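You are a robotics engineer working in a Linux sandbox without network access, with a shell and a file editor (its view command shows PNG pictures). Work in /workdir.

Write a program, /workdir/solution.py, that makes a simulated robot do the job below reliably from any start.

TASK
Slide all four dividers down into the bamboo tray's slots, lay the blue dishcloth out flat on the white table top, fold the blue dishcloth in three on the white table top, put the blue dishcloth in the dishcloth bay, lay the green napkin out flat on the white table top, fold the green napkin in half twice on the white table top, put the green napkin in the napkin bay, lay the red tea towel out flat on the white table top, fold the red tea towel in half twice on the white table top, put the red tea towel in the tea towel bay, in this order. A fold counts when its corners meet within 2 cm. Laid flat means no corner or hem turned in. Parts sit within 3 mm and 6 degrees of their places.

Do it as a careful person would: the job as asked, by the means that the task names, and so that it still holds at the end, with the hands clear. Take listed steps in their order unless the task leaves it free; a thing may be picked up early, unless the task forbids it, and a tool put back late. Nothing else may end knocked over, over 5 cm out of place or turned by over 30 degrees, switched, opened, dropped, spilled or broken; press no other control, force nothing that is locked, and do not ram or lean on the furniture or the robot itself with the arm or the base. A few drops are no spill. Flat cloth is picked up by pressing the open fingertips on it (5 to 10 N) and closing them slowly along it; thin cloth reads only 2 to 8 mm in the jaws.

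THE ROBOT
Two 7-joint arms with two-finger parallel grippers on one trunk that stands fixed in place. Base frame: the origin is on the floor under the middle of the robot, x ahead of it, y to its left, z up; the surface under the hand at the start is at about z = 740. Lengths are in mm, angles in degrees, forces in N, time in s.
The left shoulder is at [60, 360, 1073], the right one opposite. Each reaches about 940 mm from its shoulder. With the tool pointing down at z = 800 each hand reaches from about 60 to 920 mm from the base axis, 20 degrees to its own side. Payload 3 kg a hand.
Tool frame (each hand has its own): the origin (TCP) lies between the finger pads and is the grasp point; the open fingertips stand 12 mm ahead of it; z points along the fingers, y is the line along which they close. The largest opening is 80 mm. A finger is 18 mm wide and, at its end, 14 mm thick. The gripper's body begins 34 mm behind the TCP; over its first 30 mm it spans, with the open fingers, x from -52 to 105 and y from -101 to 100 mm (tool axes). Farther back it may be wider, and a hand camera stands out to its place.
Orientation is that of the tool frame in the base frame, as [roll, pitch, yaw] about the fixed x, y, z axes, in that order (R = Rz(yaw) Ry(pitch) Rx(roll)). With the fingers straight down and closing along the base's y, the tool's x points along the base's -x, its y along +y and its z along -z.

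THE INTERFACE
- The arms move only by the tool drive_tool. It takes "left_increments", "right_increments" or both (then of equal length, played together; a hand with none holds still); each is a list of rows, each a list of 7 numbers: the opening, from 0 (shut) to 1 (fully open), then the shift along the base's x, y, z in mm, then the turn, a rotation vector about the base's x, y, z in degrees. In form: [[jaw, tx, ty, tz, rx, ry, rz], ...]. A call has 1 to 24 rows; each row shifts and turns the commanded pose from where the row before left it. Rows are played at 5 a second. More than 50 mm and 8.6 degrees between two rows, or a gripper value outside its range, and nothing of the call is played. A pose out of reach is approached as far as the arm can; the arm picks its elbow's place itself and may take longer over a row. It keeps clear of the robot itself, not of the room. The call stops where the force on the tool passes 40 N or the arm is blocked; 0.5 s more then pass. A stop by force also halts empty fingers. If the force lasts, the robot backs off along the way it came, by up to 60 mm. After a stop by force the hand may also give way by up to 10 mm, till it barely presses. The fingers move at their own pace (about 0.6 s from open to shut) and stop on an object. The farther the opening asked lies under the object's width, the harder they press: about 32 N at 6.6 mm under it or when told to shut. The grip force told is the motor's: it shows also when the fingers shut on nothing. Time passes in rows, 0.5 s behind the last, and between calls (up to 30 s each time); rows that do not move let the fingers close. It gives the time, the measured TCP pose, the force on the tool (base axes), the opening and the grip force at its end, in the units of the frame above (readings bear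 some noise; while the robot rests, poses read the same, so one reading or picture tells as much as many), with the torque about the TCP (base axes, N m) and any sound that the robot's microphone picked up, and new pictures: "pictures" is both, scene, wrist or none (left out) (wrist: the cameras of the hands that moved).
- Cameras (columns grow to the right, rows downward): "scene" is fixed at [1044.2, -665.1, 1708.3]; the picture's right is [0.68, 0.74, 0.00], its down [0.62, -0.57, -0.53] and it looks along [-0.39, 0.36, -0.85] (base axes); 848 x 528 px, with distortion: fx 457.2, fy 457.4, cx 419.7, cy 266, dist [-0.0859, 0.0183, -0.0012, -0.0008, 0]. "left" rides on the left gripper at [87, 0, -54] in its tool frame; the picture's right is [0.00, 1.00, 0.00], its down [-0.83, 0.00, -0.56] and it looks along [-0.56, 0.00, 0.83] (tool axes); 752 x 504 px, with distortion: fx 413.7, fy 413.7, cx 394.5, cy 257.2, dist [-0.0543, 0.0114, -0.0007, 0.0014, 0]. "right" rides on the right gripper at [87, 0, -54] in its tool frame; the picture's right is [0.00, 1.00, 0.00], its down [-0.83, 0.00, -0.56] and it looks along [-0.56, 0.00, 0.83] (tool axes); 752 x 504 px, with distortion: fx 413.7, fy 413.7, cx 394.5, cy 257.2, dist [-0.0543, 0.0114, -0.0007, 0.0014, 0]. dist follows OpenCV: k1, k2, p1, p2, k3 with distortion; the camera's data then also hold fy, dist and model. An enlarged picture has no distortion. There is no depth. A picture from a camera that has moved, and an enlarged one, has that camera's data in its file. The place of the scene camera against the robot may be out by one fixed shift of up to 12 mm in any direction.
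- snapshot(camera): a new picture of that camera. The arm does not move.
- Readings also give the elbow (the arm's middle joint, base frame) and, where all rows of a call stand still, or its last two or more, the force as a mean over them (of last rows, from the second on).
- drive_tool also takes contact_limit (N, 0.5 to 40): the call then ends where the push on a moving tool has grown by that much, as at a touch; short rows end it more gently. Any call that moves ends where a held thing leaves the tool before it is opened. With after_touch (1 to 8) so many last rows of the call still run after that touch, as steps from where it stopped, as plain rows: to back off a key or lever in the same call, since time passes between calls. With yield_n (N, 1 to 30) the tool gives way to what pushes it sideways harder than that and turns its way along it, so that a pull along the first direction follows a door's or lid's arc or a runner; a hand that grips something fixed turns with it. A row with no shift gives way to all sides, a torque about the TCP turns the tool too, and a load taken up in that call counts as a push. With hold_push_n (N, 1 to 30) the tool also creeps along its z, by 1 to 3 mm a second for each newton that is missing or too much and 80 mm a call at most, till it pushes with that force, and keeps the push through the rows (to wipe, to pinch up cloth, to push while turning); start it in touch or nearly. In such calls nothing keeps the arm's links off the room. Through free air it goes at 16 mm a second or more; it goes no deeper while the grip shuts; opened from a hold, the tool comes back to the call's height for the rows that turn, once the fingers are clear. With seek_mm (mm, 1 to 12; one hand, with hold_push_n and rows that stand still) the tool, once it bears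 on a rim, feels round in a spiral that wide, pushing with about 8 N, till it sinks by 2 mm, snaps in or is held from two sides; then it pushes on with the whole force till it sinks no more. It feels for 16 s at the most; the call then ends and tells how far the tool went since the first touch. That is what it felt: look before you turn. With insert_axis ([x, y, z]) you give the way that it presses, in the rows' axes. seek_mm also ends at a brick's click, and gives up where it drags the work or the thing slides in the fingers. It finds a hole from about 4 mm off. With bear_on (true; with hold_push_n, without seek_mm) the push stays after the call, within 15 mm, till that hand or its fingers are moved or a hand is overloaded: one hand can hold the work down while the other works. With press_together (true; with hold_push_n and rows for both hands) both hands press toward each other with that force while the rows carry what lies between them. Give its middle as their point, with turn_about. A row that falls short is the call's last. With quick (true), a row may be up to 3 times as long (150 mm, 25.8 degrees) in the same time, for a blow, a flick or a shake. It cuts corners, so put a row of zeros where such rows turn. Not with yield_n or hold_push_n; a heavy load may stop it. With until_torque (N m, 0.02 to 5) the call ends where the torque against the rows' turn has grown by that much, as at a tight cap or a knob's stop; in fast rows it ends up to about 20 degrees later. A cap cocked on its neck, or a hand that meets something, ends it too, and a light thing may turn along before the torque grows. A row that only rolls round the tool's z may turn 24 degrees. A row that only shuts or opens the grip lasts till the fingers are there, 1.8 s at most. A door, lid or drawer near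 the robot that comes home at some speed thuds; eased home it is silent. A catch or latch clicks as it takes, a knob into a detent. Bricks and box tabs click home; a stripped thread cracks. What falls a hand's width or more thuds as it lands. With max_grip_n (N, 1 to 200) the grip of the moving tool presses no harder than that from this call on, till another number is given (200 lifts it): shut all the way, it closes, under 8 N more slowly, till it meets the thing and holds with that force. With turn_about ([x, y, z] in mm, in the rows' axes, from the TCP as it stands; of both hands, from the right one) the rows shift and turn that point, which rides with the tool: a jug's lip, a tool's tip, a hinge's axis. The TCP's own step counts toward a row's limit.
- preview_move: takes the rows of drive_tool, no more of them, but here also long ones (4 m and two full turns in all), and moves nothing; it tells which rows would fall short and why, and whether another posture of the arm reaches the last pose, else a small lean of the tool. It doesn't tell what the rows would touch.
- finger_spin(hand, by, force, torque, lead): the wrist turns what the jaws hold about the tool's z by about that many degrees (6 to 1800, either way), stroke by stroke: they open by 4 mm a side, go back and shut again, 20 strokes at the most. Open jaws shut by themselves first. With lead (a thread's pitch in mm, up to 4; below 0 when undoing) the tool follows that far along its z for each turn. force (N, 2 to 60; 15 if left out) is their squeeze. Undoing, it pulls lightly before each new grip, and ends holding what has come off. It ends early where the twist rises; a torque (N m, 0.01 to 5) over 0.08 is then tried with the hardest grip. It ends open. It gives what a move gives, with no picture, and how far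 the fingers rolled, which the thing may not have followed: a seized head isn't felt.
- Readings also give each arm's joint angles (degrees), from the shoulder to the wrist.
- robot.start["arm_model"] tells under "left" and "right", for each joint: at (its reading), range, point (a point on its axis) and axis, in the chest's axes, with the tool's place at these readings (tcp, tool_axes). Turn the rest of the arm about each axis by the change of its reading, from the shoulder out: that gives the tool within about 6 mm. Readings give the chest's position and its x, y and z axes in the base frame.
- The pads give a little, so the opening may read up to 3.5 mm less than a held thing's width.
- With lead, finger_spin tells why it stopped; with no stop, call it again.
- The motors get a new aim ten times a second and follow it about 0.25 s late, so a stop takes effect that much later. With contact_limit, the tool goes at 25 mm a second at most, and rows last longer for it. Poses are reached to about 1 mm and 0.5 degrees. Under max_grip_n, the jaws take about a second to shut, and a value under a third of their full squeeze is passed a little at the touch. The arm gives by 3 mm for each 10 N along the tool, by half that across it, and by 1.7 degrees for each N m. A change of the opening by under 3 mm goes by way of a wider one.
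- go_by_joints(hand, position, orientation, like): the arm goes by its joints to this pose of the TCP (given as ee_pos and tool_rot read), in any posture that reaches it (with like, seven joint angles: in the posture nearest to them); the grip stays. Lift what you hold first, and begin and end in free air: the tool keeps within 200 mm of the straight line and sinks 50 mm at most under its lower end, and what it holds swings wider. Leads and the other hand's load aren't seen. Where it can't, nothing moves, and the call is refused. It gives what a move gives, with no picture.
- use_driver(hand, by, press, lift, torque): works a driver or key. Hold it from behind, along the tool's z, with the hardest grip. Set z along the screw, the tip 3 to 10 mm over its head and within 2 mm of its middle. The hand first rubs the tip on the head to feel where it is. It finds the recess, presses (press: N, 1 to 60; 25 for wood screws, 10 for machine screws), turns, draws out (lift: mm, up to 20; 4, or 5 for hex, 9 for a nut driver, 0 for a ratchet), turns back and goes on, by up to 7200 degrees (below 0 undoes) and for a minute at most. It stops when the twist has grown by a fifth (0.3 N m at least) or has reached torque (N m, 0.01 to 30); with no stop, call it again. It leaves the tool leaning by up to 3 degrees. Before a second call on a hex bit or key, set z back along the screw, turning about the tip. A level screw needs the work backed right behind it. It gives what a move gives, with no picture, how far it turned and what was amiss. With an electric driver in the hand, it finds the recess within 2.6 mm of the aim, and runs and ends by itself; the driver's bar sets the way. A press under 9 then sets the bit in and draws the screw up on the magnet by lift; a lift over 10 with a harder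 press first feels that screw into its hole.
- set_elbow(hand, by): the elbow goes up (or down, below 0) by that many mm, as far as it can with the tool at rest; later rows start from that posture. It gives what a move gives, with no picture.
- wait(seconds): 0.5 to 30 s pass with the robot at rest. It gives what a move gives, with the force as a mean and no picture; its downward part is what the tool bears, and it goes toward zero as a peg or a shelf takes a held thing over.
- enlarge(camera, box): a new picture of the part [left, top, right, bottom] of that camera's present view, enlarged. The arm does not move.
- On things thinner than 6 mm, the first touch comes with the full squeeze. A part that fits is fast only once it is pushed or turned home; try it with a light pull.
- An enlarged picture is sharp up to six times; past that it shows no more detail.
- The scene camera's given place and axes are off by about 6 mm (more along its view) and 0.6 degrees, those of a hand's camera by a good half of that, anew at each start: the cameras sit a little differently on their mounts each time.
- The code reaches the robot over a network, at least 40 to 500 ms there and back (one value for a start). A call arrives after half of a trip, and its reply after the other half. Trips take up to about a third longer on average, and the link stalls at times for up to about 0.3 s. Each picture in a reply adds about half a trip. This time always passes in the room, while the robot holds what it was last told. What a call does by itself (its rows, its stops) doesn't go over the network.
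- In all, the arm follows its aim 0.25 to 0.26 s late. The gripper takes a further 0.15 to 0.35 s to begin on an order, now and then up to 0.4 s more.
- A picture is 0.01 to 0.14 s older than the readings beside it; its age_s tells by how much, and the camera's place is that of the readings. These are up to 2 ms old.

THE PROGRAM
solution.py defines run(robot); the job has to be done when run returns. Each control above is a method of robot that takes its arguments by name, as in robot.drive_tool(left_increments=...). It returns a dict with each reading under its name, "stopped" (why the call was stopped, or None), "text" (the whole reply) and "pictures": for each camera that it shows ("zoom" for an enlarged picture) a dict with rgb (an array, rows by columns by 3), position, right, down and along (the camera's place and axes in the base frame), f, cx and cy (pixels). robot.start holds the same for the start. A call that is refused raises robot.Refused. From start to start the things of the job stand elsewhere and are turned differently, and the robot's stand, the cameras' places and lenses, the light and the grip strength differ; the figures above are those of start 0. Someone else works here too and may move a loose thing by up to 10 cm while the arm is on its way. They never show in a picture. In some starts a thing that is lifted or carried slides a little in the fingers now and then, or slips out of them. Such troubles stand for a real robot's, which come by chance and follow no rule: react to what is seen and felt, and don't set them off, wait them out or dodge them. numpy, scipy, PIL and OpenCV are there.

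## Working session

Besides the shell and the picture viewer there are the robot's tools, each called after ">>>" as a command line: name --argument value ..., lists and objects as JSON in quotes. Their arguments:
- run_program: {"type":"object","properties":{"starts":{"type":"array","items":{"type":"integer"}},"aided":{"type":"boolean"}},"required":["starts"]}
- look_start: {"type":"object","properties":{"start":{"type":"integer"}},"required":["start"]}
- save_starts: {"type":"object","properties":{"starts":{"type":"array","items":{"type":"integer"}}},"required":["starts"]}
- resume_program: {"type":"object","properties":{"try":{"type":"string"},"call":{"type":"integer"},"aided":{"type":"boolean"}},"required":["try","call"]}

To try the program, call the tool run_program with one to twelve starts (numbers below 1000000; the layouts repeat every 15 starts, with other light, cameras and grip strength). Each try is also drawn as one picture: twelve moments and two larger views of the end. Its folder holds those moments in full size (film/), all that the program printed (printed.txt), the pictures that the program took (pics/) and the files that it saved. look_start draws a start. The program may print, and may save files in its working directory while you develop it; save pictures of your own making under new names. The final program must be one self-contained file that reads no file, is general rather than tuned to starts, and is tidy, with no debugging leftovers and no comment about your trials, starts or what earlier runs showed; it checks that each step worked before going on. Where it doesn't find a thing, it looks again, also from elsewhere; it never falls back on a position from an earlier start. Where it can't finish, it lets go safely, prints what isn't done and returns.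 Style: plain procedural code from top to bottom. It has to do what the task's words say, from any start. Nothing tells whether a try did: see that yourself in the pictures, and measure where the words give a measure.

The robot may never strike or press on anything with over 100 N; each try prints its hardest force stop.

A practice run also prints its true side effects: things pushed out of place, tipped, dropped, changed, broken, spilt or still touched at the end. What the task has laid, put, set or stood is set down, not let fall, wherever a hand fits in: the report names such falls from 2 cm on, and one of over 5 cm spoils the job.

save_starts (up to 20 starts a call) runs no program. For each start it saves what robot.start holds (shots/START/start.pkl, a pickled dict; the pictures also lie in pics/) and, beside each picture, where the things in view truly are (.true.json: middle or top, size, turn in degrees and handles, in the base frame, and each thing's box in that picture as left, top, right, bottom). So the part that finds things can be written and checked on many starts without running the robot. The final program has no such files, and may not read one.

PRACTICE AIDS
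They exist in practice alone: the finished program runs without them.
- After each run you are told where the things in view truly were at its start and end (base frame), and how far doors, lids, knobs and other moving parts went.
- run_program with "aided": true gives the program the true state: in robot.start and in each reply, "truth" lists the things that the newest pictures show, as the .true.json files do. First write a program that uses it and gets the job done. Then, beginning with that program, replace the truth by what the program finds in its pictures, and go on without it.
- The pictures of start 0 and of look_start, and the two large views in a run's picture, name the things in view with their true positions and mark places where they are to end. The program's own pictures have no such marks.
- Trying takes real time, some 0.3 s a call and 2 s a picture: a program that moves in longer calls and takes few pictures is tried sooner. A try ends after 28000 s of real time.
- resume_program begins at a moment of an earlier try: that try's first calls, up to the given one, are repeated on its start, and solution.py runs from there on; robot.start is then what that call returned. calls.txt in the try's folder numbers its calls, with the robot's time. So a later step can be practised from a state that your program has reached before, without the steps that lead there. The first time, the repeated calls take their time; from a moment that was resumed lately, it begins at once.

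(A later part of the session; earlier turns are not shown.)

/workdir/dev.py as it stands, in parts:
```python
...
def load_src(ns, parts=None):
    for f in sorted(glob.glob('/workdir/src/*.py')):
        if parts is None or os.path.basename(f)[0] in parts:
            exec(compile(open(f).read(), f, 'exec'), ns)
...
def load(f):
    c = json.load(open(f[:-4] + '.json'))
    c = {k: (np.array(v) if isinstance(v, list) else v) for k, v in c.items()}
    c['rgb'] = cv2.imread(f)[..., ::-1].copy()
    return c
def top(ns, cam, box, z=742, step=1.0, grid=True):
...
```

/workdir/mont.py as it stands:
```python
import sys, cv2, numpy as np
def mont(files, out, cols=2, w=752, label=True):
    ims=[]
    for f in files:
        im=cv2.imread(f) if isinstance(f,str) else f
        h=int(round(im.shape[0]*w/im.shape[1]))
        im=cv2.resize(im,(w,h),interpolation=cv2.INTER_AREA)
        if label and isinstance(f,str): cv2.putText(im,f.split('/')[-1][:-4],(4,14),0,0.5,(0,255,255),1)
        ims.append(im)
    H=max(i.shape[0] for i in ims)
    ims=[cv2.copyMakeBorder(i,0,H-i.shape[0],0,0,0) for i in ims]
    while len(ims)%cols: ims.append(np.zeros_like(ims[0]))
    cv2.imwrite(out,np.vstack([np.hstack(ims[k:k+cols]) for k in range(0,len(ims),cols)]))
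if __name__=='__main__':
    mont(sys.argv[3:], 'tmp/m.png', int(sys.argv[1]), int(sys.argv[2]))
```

```bash
cd /workdir && python3 mont.py 5 380 runs/032_start108/f40.png runs/032_start109/f37.png runs/032_start111/f40.png runs/032_start112/f28.png runs/032_start112/f50.png runs/032_start114/f25.png runs/032_start116/f45.png runs/032_start118/f34.png runs/032_start118/f42.png runs/032_start114/f26.png; for r in 108 109 111 112 114 116 118; do grep -A4 "56, " runs/032_start$r/notes.txt | cut -c1-130 | sed "s/^/$r /"; done
```

```text
108 [563 1380] pinch {'left': [56, 756.3, 3.6], 'right': [56, 756.5, 4.5]}
108 [565 1384] watch lifted 7 [3.7, 4.5]
108 [568 1391] watch down 8 [3.7, 4.5]
108 [571 1398] shot 40 folded once > folded area 25180 at [654.5  51. ] [192.9 124.4 186.9 143.9] [6.5 9.7]
108 [572 1401] tray [ 755.8 -449.9   -0.7] 168
109 [490 1324] pinch {'left': [56, 756.3, 4.3], 'right': [56, 756.3, 4.5]}
109 [492 1328] watch lifted 14 [4.2, 4.5]
109 [495 1338] watch down 15 [4.3, 4.8]
109 [498 1345] shot 37 folded once > crumpled area 27954 at [653.9  51.3] [199.2 126.  194.5 167.2] [18.9 24.9]
109 [499 1347] shot 38 take True 0.29 area 27752 at [652.8  51.4] [197.8 126.8 193.3 166.4] [19.  24.5]
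111 [518 1422] pinch {'left': [56, 756.3, 3.6], 'right': [56, 756.4, 11.2]}
111 [520 1426] watch lifted 6 [3.6, 10.1]
111 [523 1434] watch down 7 [3.6, 10.1]
111 [526 1441] shot 40 folded once > crumpled area 28779 at [641.7  57. ] [188.4 131.8 212.8 162.4] [18.  30.6]
111 [527 1444] shot 41 take True 0.30 area 28635 at [641.5  56.6] [188.1 131.2 212.2 162.1] [17.4 30.3]
112 [349 890] pinch {'left': [56, 756.1, 2.5], 'right': [56, 755.6, 2.6]}
112 [351 893] watch lifted 4 [2.4, 2.6]
112 [354 900] watch down 5 [2.5, 2.6]
112 [357 907] shot 28 folded once > crumpled area 18182 at [679.7  -6.3] [150.7 139.6 121.8 136. ] [18.  15.2]
112 [358 913] shot 29 take True 0.29 area 18054 at [679.9  -6.7] [148.8 142.1 122.8 132.2] [18.6 17.6]
112 --
112 [566 1471] pinch {'left': [56, 756.3, 3.6], 'right': [56, 757.7, 7.4]}
112 [568 1475] watch lifted 10 [3.6, 4.2]
112 [571 1483] watch down 11 [4.0, 4.2]
112 [574 1489] shot 50 folded once > folded area 24711 at [650.    1.1] [191.3 127.8 182.2 139.9] [ 7.4 11.2]
112 [575 1493] tray [ 749.9 -505.6   -0. ] 152
114 [348 904] pinch {'left': [56, 755.9, 2.4], 'right': [56, 755.6, 3.8]}
114 [350 907] watch lifted 5 [2.4, 3.5]
114 [353 914] watch down 6 [2.4, 3.6]
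114 [356 921] shot 25 folded once > folded area 16839 at [680.2  46. ] [128.7 123.1 133.6 137.6] [10.2 10.5]
114 [357 924] tray [ 749.7 -454.9   -0.1] 158
116 [517 1267] pinch {'left': [56, 756.2, 4.5], 'right': [56, 756.4, 2.8]}
116 [519 1271] watch lifted 10 [3.1, 2.8]
116 [522 1279] watch down 11 [4.1, 2.8]
116 [525 1286] shot 45 folded once > crumpled area 34227 at [648.9  71.3] [182.8 117.7 245.6 235.5] [24.7 19.5]
116 [526 1288] shot 46 take True 0.35 area 33357 at [647.1  72.5] [181.  117.8 240.  232. ] [24.4 18.4]
118 [424 1063] pinch {'left': [56, 756.4, 4.2], 'right': [56, 756.3, 2.7]}
118 [426 1067] watch lifted 8 [4.1, 2.8]
118 [429 1074] watch down 9 [4.5, 2.8]
118 [432 1082] shot 34 folded once > crumpled area 32869 at [645.4  46.9] [201.6 141.1 203.2 219.5] [37.8 47.8]
118 [433 1083] shot 35 take True 0.34 area 32874 at [645.  46.] [202.2 140.9 202.5 220.7] [38.1 47.7]
118 --
118 [504 1258] pinch {'left': [56, 756.5, 3.9], 'right': [56, 756.3, 12.1]}
118 [506 1262] watch lifted 13 [3.3, 11.6]
118 [509 1270] watch down 14 [3.3, 11.6]
118 [512 1276] shot 42 folded once > crumpled area 27602 at [641.3  53.7] [208.4 131.2 194.2 152.3] [18.5 26.2]
118 [513 1277] shot 43 take True 0.28 area 27272 at [641.7  56. ] [201.7 130.6 195.4 150.3] [14.3 21.4]
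```

View /workdir/tmp/m.png

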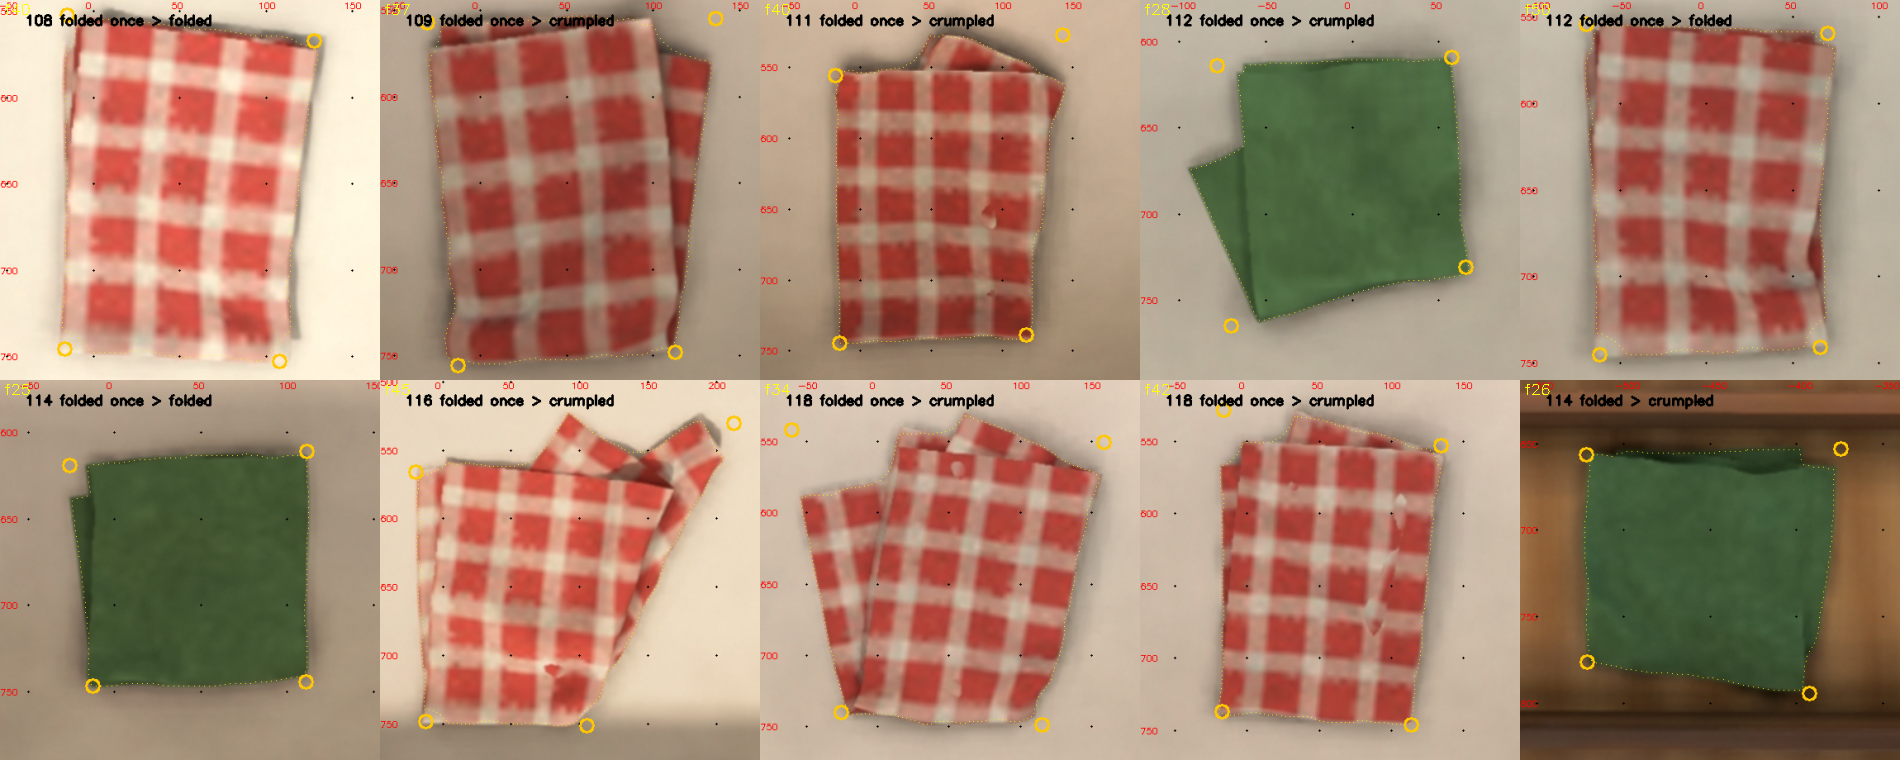

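```bash
cd /workdir && R=runs/032_start; python3 mont.py 6 315 ${R}108/f39.png ${R}108/z07.png ${R}108/z08.png ${R}109/f36.png ${R}109/z14.png ${R}109/z15.png ${R}111/f39.png ${R}111/z06.png ${R}111/z07.png ${R}112/f49.png ${R}112/z10.png ${R}112/z11.png ${R}116/f44.png ${R}116/z10.png ${R}116/z11.png ${R}118/f33.png ${R}118/z08.png ${R}118/z09.png ${R}118/f41.png ${R}118/z13.png ${R}118/z14.png ${R}112/f27.png ${R}112/z04.png ${R}112/z05.png; grep -h "flat > " runs/032_*/notes.txt | cut -c1-160
```

```text
[559 1369] shot 39 flat > folded once area 49124 at [669.3  64.9] [375.8 129.6 374.7 133. ] [4.8 6.8]
[485 1308] shot 36 flat > folded once area 49295 at [670.   62.8] [380.7 130.7 373.8 130.7] [ 8.1 11. ]
[514 1411] shot 39 flat > folded once area 50816 at [667.   67.9] [133.3 380.7 133.1 380.4] [4.9 4.3]
[345 880] shot 27 flat > folded once area 30910 at [666.   18.1] [121.3 250.7 123.8 253.6] [2.7 1.8]
[497 1278] shot 42 flat > crumpled area 48579 at [671.9  16. ] [380.3 131.6 368.9 131. ] [10.5 14.7]
[562 1460] shot 49 flat > folded once area 47683 at [666.9  17.3] [131.6 375.1 125.2 370.4] [6.4 5.7]
[165 358] shot 7 flat > folded area 22714 at [573.2 -68.6] [ 86.3 263.   91.8 253.2] [4.4 5.4]
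[264 616] shot 18 flat > crumpled area 32571 at [666.4 -35.1] [124.9 265.5 128.4 252.5] [ 9.3 10.3]
[344 888] shot 24 flat > folded once area 31597 at [667.8  65.8] [250.6 126.7 251.5 125.4] [2.5 1.8]
[125 306] shot 6 flat > crumpled area 59204 at [663.9  79.4] [239.9 242.1 242.6 250.3] [4.3 6.6]
[513 1252] shot 44 flat > folded once area 49548 at [667.3  63.5] [377.9 129.  378.  133.8] [5.  6.7]
[480 1319] shot 36 flat > crumpled area 49676 at [670.3 -36.8] [382.2 131.4 376.7 130.4] [5.4 7.3]
[173 399] shot 10 flat > folded area 21610 at [576.1  63. ] [ 89.5 259.1  81.  250. ] [6.6 7.8]
[419 1046] shot 33 flat > folded once area 48349 at [669.6  65.6] [131.3 380.2 133.4 360.6] [6.6 9.7]
[500 1247] shot 41 flat > folded once area 49184 at [667.7  65.8] [130.5 376.5 131.9 370.1] [6.6 4. ]
```

View /workdir/tmp/m.png

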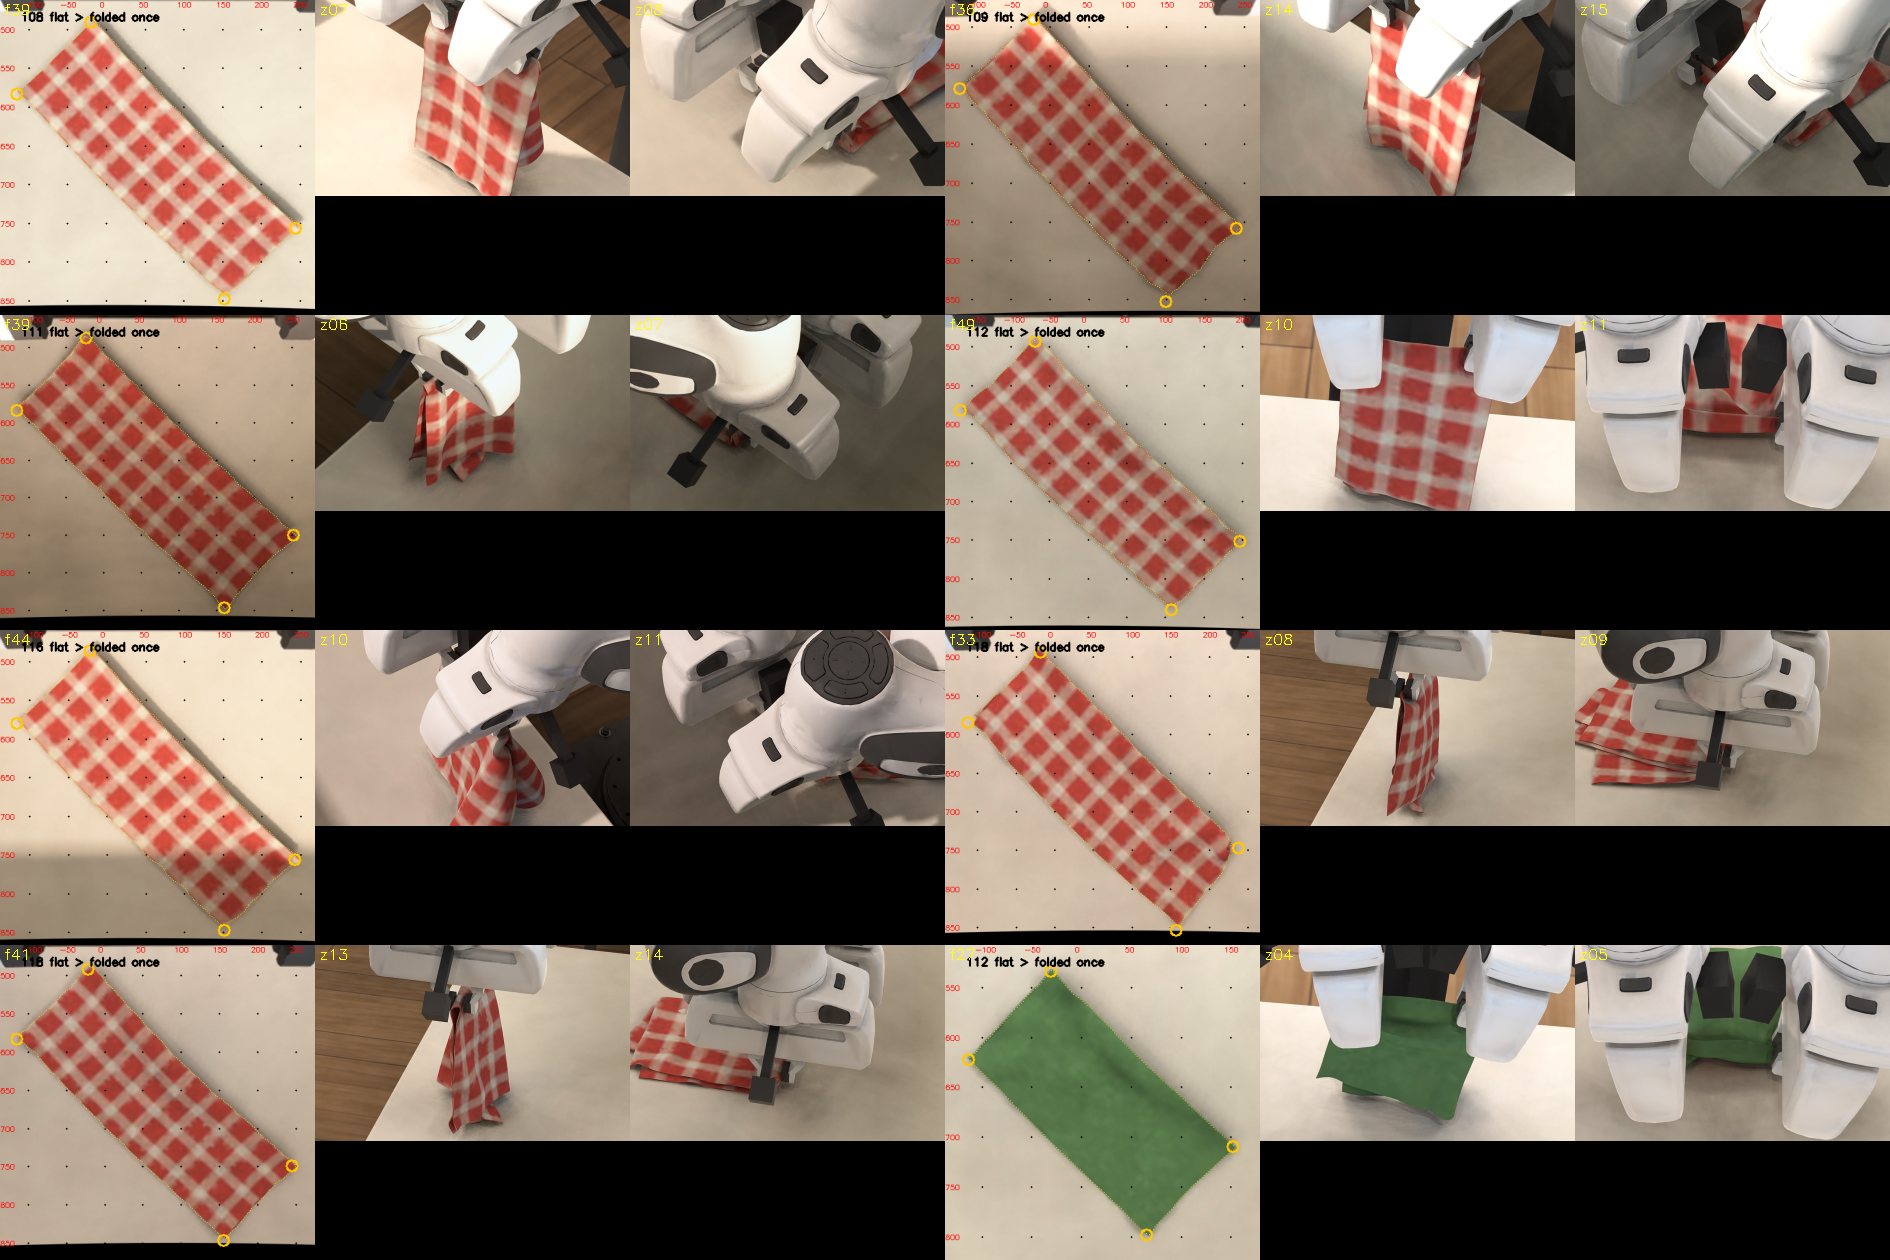

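```bash
cd /workdir && ls runs/032_start108 | head -80 | tr '\n' ' '; ls runs/032_start108/pics | tail -12; grep -n "^55[0-9] \|^56[0-9] " runs/032_start108/calls.log | cut -c1-260; head -c 600 runs/032_start108/calls.txt
```

```text
calls.log calls.txt f38.png f39.png f40.png f41.png film film.png notes.txt pics printed.txt r01.png r02.png r03.png r04.png r05.png r06.png r07.png r08.png r09.png r10.png r11.png r12.png r13.png r14.png r15.png r16.png r17.png r18.png r19.png r20.png r21.png r22.png r23.png r24.png r25.png r26.png r27.png r28.png r29.png r30.png r31.png r32.png r33.png r34.png r35.png r36.png r37.png solution.py z01.png z02.png z03.png z04.png z05.png z06.png z07.png z08.png z09.png 640_right.json
640_right.png
647_zoom.json
647_zoom.png
650_left.json
650_left.png
650_right.json
650_right.png
653_right.json
653_right.png
659_right.json
659_right.png
550:550 real 4728 sim 1344.8 drive_tool rows 8 {'quick': True} | l [623.1, 241.5, 835.7] [-179.8, 0.2, 90.6] f [0.4, -0.4, -0.2] w 42.1 j [-22, 31, 33, 120, -28, 36, -59] | r [617.9, -103.8, 836.2] [-179.9, 0.1, -89.9] f [-0.2, 0.3, 0.5] w 42.0 j [1, 33, 24, 1
551:551 real 4730 sim 1346.3 drive_tool rows 4 {} | l [617.5, 243.2, 762.3] [179.7, -0.2, 89.8] f [0.4, 0.3, 0.2] w 42.1 j [-16, 39, 26, 119, -35, 29, -54] | r [617.3, -106.5, 761.0] [-179.9, 0.0, -89.9] f [-1.0, -0.8, 1.1] w 42.0 j [4, 42, 19, 110, -25, 32, -
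552:552 real 4735 sim 1347.9 drive_tool rows 5 {'hold_push_n': 8} | l [617.8, 242.5, 753.9] [179.8, -0.2, 89.7] f [-0.92, 0.31, 4.25] w 42.2 j [-16, 40, 25, 118, -36, 29, -54] | r [617.7, -107.0, 753.9] [-179.9, 0.1, -89.9] f [-1.13, -0.59, 5.05] w 42.0 j [5, 
553:553 real 4759 sim 1354.9 drive_tool rows 3 {'hold_push_n': 8} | l [617.7, 242.1, 754.0] [179.5, -0.1, 89.7] f [-0.51, 0.1, 8.22] w 3.9 j [-16, 40, 25, 119, -36, 28, -54] | r [618.0, -106.9, 753.9] [180.0, 0.0, -89.8] f [-0.48, 0.03, 8.19] w 4.5 j [5, 43, 1
554:554 real 4779 sim 1360.2 drive_tool rows 23 {} | l [865.0, 115.4, 874.6] [162.2, -9.0, 46.6] f [0.5, -0.3, -0.5] w 2.6 j [-2, 65, 33, 58, -38, 45, -103] | r [620.1, -129.2, 875.2] [179.9, -0.1, -135.0] f [-0.2, -0.4, -0.3] w 2.3 j [5, 26, 18, 115, -12, 41,
555:555 real 4790 sim 1362.9 drive_tool rows 10 {} | l [757.8, 224.1, 762.1] [179.8, -0.3, 45.0] f [0.9, 0.2, 0.7] w 2.4 j [-15, 60, 33, 83, -39, 49, -104] | r [511.2, -23.1, 765.4] [180.0, -0.1, -135.0] f [0.0, -0.4, 0.9] w 2.3 j [21, 35, 14, 122, -19, 25, 5]
556:556 real 4792 sim None enlarge rows 0 {'camera': 'scene', 'box': [408, 276, 548, 363]}
557:557 real 4799 sim 1365.1 drive_tool rows 7 {} | l [742.3, 237.9, 762.2] [180.0, -0.2, 45.0] f [-0.09, -0.13, 0.03] w 41.5 j [-17, 57, 33, 88, -39, 47, -104] | r [496.7, -7.0, 762.4] [180.0, -0.1, -134.9] f [-0.32, 0.19, 0.05] w 41.7 j [23, 35, 14, 122, -19
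558:558 real 4801 sim 1366.5 drive_tool rows 3 {} | l [742.6, 237.9, 852.7] [180.0, -0.2, 45.0] f [-0.5, 0.3, -0.7] w 41.5 j [-20, 48, 37, 91, -34, 53, -106] | r [497.6, -9.0, 853.3] [180.0, 0.0, -134.9] f [0.4, 0.6, 0.3] w 41.7 j [19, 23, 19, 125, -13, 34, 3]
559:559 real 4807 sim 1368.7 drive_tool rows 6 {'pictures': 'wrist', 'quick': True} | l [562.9, 71.9, 1046.5] [180.0, -34.4, -0.1] f [0.0, 0.5, -0.6] w 79.5 j [-28, -4, 58, 134, -38, 22, -117] | r [416.9, -468.8, 1047.7] [-179.7, 0.2, 179.9] f [0.0, 0.9, 0.5] 
560:560 real 4813 sim 1373.1 drive_tool rows 11 {'quick': True} | l [634.8, 99.7, 836.5] [-179.7, 17.0, 134.3] f [0.0, -0.3, 0.6] w 55.6 j [-12, 36, 33, 119, -33, 18, -2] | r [705.0, 28.5, 837.0] [179.8, 11.0, -45.8] f [-0.4, -0.4, 0.2] w 56.2 j [17, 57, 18, 6
561:561 real 4816 sim 1374.7 drive_tool rows 4 {} | l [634.5, 101.3, 761.5] [179.9, 17.3, 134.1] f [-0.3, -0.4, -0.3] w 55.6 j [-4, 45, 23, 115, -39, 10, 2] | r [703.8, 30.9, 762.5] [179.9, 11.5, -45.8] f [0.6, -0.4, 0.1] w 56.2 j [18, 66, 18, 63, -6, 56, -104
562:562 real 4822 sim 1376.4 drive_tool rows 5 {'hold_push_n': 9} | l [637.8, 98.7, 756.2] [179.9, 17.5, 134.1] f [-0.9, 0.36, 5.34] w 55.8 j [-3, 46, 23, 114, -39, 10, 2] | r [703.4, 32.3, 756.3] [-179.9, 11.2, -45.8] f [-0.28, -1.18, 5.53] w 56.2 j [18, 66, 
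563:563 real 4837 sim 1379.8 drive_tool rows 3 {'hold_push_n': 9} | l [638.6, 98.2, 756.3] [179.6, 17.7, 134.3] f [-0.14, -0.11, 8.81] w 3.6 j [-2, 46, 22, 114, -39, 9, 3] | r [703.8, 33.2, 756.5] [-179.7, 11.4, -45.6] f [-0.48, -0.14, 9.31] w 4.5 j [18, 66, 1
564:564 real 4860 sim 1383.8 drive_tool rows 17 {} | l [578.6, 96.1, 933.1] [-179.8, 10.8, 90.1] f [-0.2, -4.2, 0.3] w 3.7 j [-34, 29, 61, 122, -23, 41, -50] | r [579.1, 3.5, 933.8] [179.8, 11.4, -89.8] f [-0.2, 3.1, 0.3] w 4.5 j [17, 22, 18, 113, 5, 40, -61] 
565:565 real 4862 sim None enlarge rows 0 {'camera': 'scene', 'box': [401, 212, 561, 311]}
566:566 real 4902 sim 1389.8 drive_tool rows 24 {} | l [653.9, 97.6, 771.5] [-179.8, 11.6, 90.1] f [-0.3, -2.2, 0.1] w 3.7 j [-6, 48, 29, 105, -20, 30, -59] | r [652.1, 4.6, 770.7] [179.9, 11.5, -90.0] f [-0.2, 2.1, 0.2] w 4.5 j [18, 49, 13, 95, 1, 32, -64] ||
567:567 real 4911 sim 1391.2 drive_tool rows 4 {} | l [720.4, 96.1, 766.6] [-179.7, 11.7, 90.2] f [-1.4, -2.4, 5.1] w 3.7 j [-4, 57, 28, 88, -19, 38, -62] | r [719.7, 3.1, 763.0] [180.0, 11.5, -90.0] f [-0.5, 2.8, 0.5] w 4.5 j [18, 60, 12, 75, 0, 41, -66] || s
568:568 real 4914 sim None enlarge rows 0 {'camera': 'scene', 'box': [359, 286, 499, 372]}
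569:569 real 4923 sim 1393.5 drive_tool rows 7 {} | l [747.7, 98.4, 763.1] [-179.7, 11.6, 90.1] f [-0.1, -0.33, -0.11] w 56.3 j [-4, 61, 29, 79, -21, 43, -63] | r [748.1, 1.9, 764.3] [179.8, 11.5, -90.0] f [0.09, 0.01, 0.36] w 55.9 j [18, 65, 12, 64, -1, 47, -
1 1.6 s drive_tool
2 5.5 s drive_tool
3 8.0 s drive_tool
4 10.0 s drive_tool
5 11.6 s drive_tool
6 15.8 s drive_tool
7 17.4 s drive_tool
8 19.3 s drive_tool
9 21.3 s drive_tool
10 23.8 s drive_tool
11 25.2 s drive_tool
12 26.3 s drive_tool
13 27.5 s drive_tool
14 28.9 s drive_tool
15 34.2 s drive_tool
16 36.8 s drive_tool
17 38.6 s drive_tool
18 40.8 s drive_tool
19 41.8 s drive_tool
20 43.8 s drive_tool
21 45.3 s drive_tool
22 47.2 s drive_tool
23 49.5 s drive_tool
24 51.7 s drive_tool
25 52.8 s drive_tool
26 54.0 s drive_tool
27 55.4 s drive_tool
28 60.9 s drive_tool
29 63.5 s drive_tool
30 
```

```bash
cd /workdir && cat runs/032_start108/pics/640_right.json; echo; ls runs/032_start108/pics | grep png | tail -22 | tr '\n' ' '; echo; grep -n "pictures\|enlarge\|snapshot" runs/032_start108/calls.log | tail -16 | cut -c1-90; tail -3 runs/032_start108/calls.txt
```

```text
{"position": [334.5, -477.6, 1102.2], "right": [-0.0029, 1.0, -0.001], "down": [0.827, 0.003, 0.5622], "along": [0.5622, 0.0008, -0.827], "f": 413.7, "cx": 394.5, "cy": 257.2, "fy": 413.7, "dist": [-0.0543, 0.0114, -0.0007, 0.0014, 0], "model": "radial", "age_s": 0.034}
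602_left.png 602_right.png 603_left.png 603_right.png 609_left.png 609_right.png 616_zoom.png 619_left.png 619_right.png 625_zoom.png 629_zoom.png 632_left.png 632_right.png 633_right.png 639_right.png 640_left.png 640_right.png 647_zoom.png 650_left.png 650_right.png 653_right.png 659_right.png 
539:539 real 4671 sim None enlarge rows 0 {'camera': 'scene', 'box': [408, 192, 628, 329]}
542:542 real 4688 sim 1325.5 drive_tool rows 8 {'pictures': 'wrist', 'quick': True} | l [5
543:543 real 4694 sim 1327.8 drive_tool rows 1 {'pictures': 'wrist', 'quick': True} | l [4
549:549 real 4724 sim 1341.7 drive_tool rows 10 {'pictures': 'wrist', 'quick': True} | l [
556:556 real 4792 sim None enlarge rows 0 {'camera': 'scene', 'box': [408, 276, 548, 363]}
559:559 real 4807 sim 1368.7 drive_tool rows 6 {'pictures': 'wrist', 'quick': True} | l [5
565:565 real 4862 sim None enlarge rows 0 {'camera': 'scene', 'box': [401, 212, 561, 311]}
568:568 real 4914 sim None enlarge rows 0 {'camera': 'scene', 'box': [359, 286, 499, 372]}
571:571 real 4932 sim 1397.8 drive_tool rows 8 {'pictures': 'wrist', 'quick': True} | l [5
572:572 real 4939 sim 1400.9 drive_tool rows 8 {'pictures': 'wrist', 'quick': True} | r [7
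578:578 real 4958 sim 1410.9 drive_tool rows 3 {'pictures': 'wrist', 'quick': True} | r [5
579:579 real 4965 sim 1414.5 drive_tool rows 8 {'pictures': 'wrist', 'quick': True} | l [5
586:586 real 5071 sim None enlarge rows 0 {'camera': 'scene', 'box': [187, 161, 327, 248]}
589:589 real 5094 sim 1442.2 drive_tool rows 14 {'pictures': 'wrist', 'quick': True} | l [
592:592 real 5102 sim 1447.5 drive_tool rows 8 {'pictures': 'wrist', 'quick': True} | r [5
598:598 real 5126 sim 1458.4 drive_tool rows 3 {'pictures': 'wrist', 'quick': True} | r [7
597 1457.2 s drive_tool
598 1458.4 s drive_tool
599 1461.0 s drive_tool
```

```bash
cd /workdir && cat > pics.py <<'EOF'
import glob, re, os
def pic_map(d):
    calls=[int(l.split()[0]) for l in open(d+'/calls.log') if re.search("pictures|enlarge|snapshot", l.split('|')[0])]
    idx=sorted({int(os.path.basename(f).split('_')[0]) for f in glob.glob(d+'/pics/*.png')}-{0})
    return {c:glob.glob(d+'/pics/%03d_*.png'%i) for c,i in zip(calls,idx)}, len(calls), len(idx)
def shot_pic(d, n):
    """the raw picture of shot n"""
    m,_,_=pic_map(d)
    for l in open(d+'/notes.txt'):
        k=re.match(r'\[(\d+) \d+\] shot %d '%n,l)
        if k:
            fs=m[max(c for c in m if c<=int(k.group(1)))]
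            import json
            return min(fs,key=lambda f: json.load(open(f[:-4]+'.json'))['along'][2])
EOF
cat > tmp/strip.py <<'EOF'
import sys; sys.path.insert(0,'/workdir')
import dev, pics, cv2, numpy as np
ns={}; dev.load_src(ns)
from mont import mont
ims=[]
for k,n,c in [(108,39,(669,65)),(109,36,(670,63)),(111,39,(667,68)),(116,44,(667,63)),(118,33,(670,66)),(118,41,(668,66)),(112,27,(666,18)),(114,24,(668,66)),(113,18,(666,-35))]:
    d='runs/032_start%d'%k; f=pics.shot_pic(d,n); cam=dev.load(f)
    u=ns['heading'](45); v=ns['heading'](135)
    s,t=np.meshgrid(np.arange(-205,205,0.6),np.arange(85,-85,-0.6))
    P=np.array([c[0],c[1],743.])+s[...,None]*u+t[...,None]*v
    im=ns['sample'](cam['rgb'],ns['project'](cam,P))[...,::-1].copy()
    im=np.clip(im.astype(float)*230/np.percentile(im,95),0,255).astype(np.uint8)
    cv2.putText(im,'%d/%d'%(k,n),(5,14),0,0.5,(0,0,0),1); ims.append(im)
mont(ims,'tmp/m.png',3,680)
EOF
python3 tmp/strip.py
```

```text
(no output)
```

View /workdir/tmp/m.png

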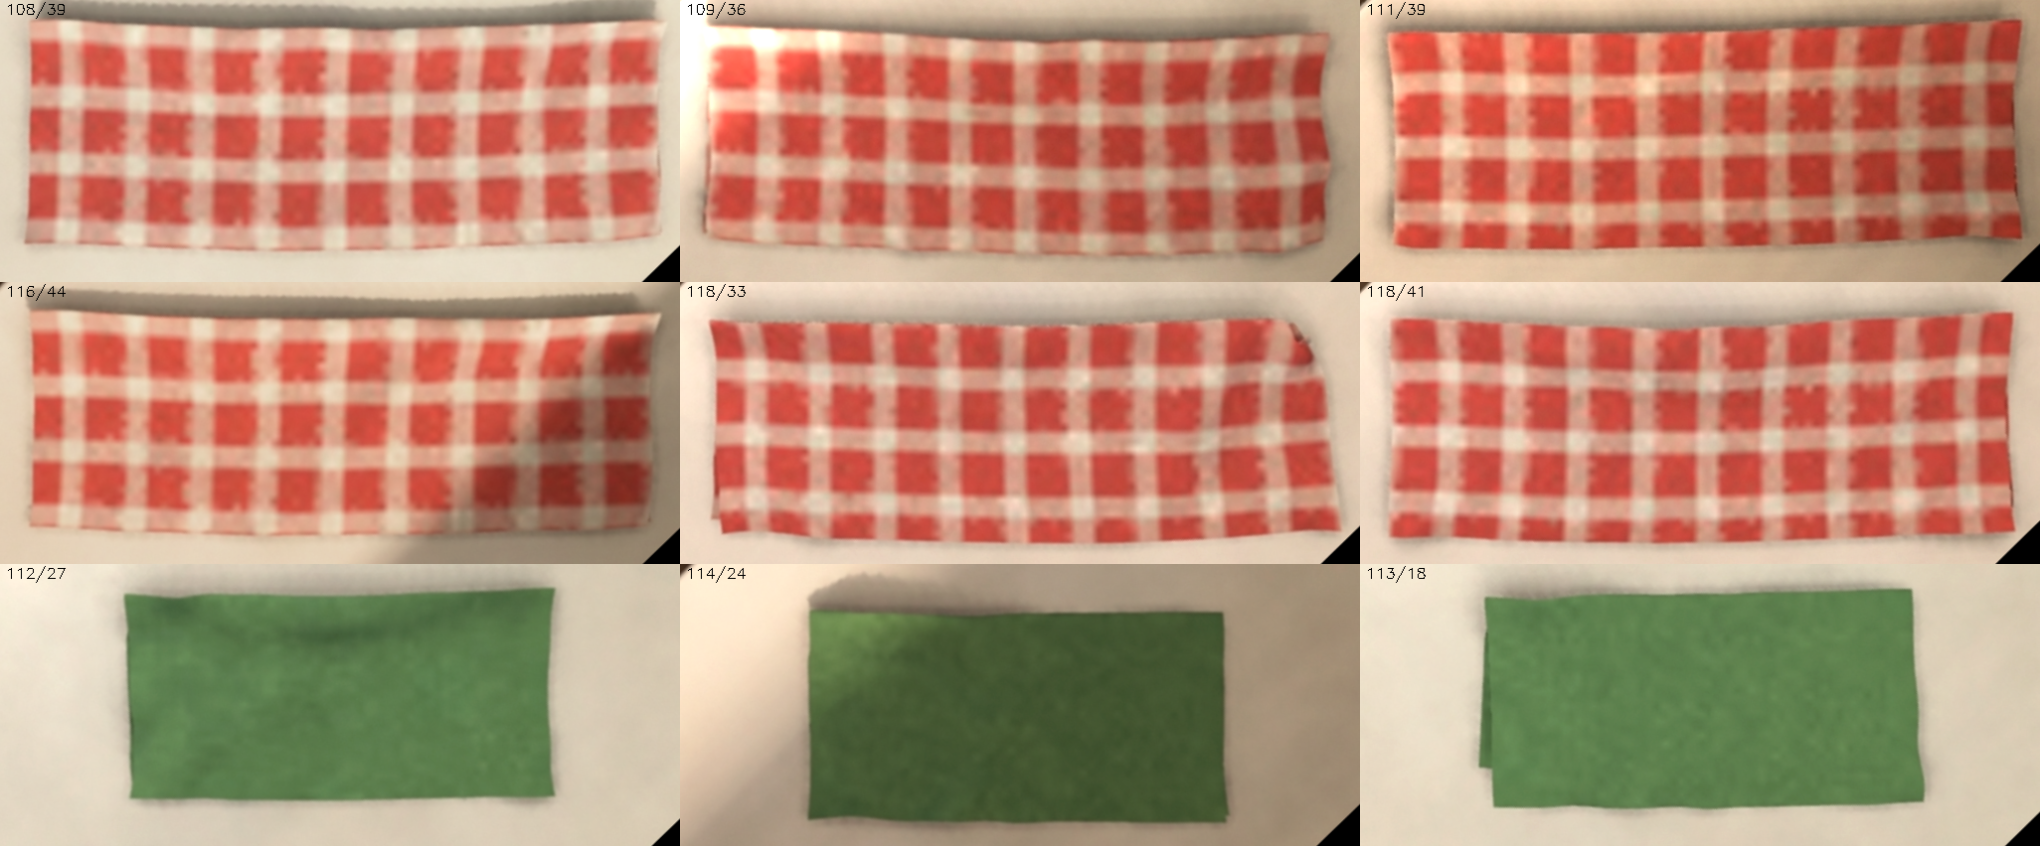

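```bash
cd /workdir && cat > tmp/stack.py <<'EOF'
import sys; sys.path.insert(0,'/workdir')
import dev, pics, cv2, numpy as np, re
ns={}; dev.load_src(ns)
from mont import mont
ims=[]
def cen(d,n):
    for l in open(d+'/notes.txt'):
        m=re.match(r'\[\d+ \d+\] shot %d .* at \[(.*?)\]'%n,l)
        if m: return np.array(m.group(1).split(),float)
for k,n in [(113,7),(118,10),(113,8),(118,11),(108,40),(112,50),(108,41),(114,25)]:
    d='runs/032_start%d'%k; f=pics.shot_pic(d,n); cam=dev.load(f); c=cen(d,n)
    im=dev.top(ns,cam,(c[0]-110,c[0]+110,c[1]-150,c[1]+150),746,0.6,False)
    im=np.clip((im.astype(float)/np.percentile(im,97))**0.8*255,0,255).astype(np.uint8)
    cv2.putText(im,'%d/%d'%(k,n),(5,14),0,0.5,(0,0,0),1); ims.append(im)
mont(ims,'tmp/m.png',4,500)
EOF
python3 tmp/stack.py; grep -h "towed" runs/032_start1{08,13,14,18}/notes.txt
```

```text
[586 1435] watch towed 9 [4.0]
[174 382] watch towed 3 [13.7]
[366 950] watch towed 7 [1.8]
[182 425] watch towed 3 [12.9]
```

View /workdir/tmp/m.png

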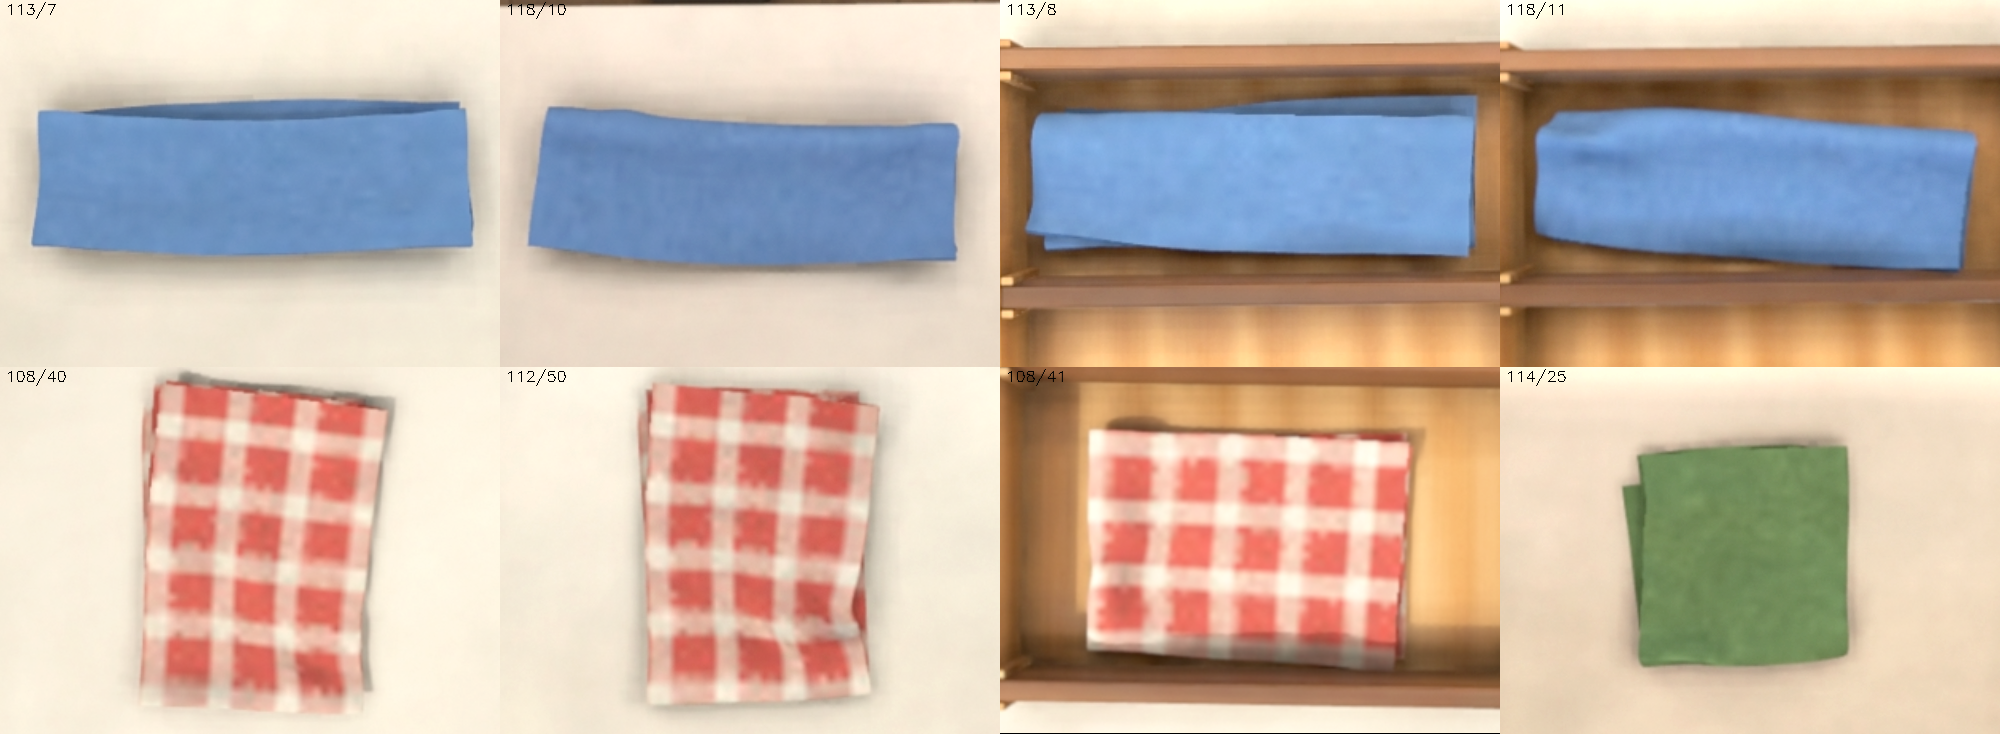

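```bash
cd /workdir && R=runs/032_start; python3 mont.py 6 320 ${R}116/r2[2-9].png ${R}116/r3[0-3].png ${R}110/r2[4-9].png ${R}110/r3[0-5].png; grep -h "shot \(2[2-9]\|3[0-9]\) " ${R}116/notes.txt | cut -c1-150
```

```text
[309 761] shot 22 draw 0.88 area 54770 at [558.   66.9] [211.4 247.9 230.3 251.5] [10.7 15. ]
[316 777] shot 23 draw 1.02 area 63815 at [619.5  65.9] [253.6 250.7 254.4 253. ] [ 9.9 14.7]
[323 792] shot 24 take False 1.02 area 63622 at [639.6  66.3] [251.6 254.9 253.6 249.8] [ 8.6 13.7]
[338 822] shot 25 draw 0.79 area 49441 at [554.4  40.2] [192.3 252.2 212.3 240.6] [ 9.5 14. ]
[345 838] shot 26 draw 1.00 area 62300 at [619.4  34.5] [248.9 253.2 251.5 246.2] [ 8.4 12.6]
[351 850] shot 27 take False 1.00 area 62696 at [638.4  35.1] [248.8 256.4 251.2 246. ] [ 8.7 12.9]
[365 885] shot 28 draw 0.80 area 50072 at [556.   58.4] [200.  251.  209.7 242. ] [ 9.6 13.9]
[371 900] shot 29 draw 1.01 area 63115 at [619.   55.5] [252.3 253.8 252.9 248.5] [ 8.9 12.8]
[378 915] shot 30 take False 0.99 area 61949 at [636.1  57.1] [247.9 253.5 250.4 244.9] [ 8.2 12.5]
[391 946] shot 31 draw 0.78 area 48675 at [553.   49.6] [197.7 254.1 218.6 219.5] [11.  15.9]
[397 960] shot 32 draw 1.00 area 62460 at [617.9  43.4] [250.4 250.8 251.9 247.6] [ 9.7 12.5]
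[404 975] shot 33 take False 0.99 area 61768 at [638.6  43.6] [247.2 253.8 248.7 245.8] [ 9.  12.7]
[417 1007] shot 34 draw 0.80 area 50136 at [556.8  38.3] [196.2 251.5 213.9 238.7] [10.8 13.6]
[424 1024] shot 35 draw 1.00 area 62746 at [620.1  34.2] [250.9 254.3 250.6 248.2] [ 9.8 13.1]
[431 1039] shot 36 take False 1.00 area 62728 at [637.9  36.4] [248.5 255.7 250.6 248. ] [ 8.7 12.9]
[444 1074] shot 37 draw 0.79 area 49417 at [555.7  57. ] [200.5 248.5 205.9 238.9] [12.  12.6]
[452 1099] shot 38 draw 1.00 area 62338 at [616.7  52.2] [249.1 251.7 253.3 247.3] [ 9.3 13.6]
[459 1114] shot 39 take False 1.00 area 62558 at [636.   53.6] [247.5 255.5 253.2 245.4] [ 8.7 12.9]
```

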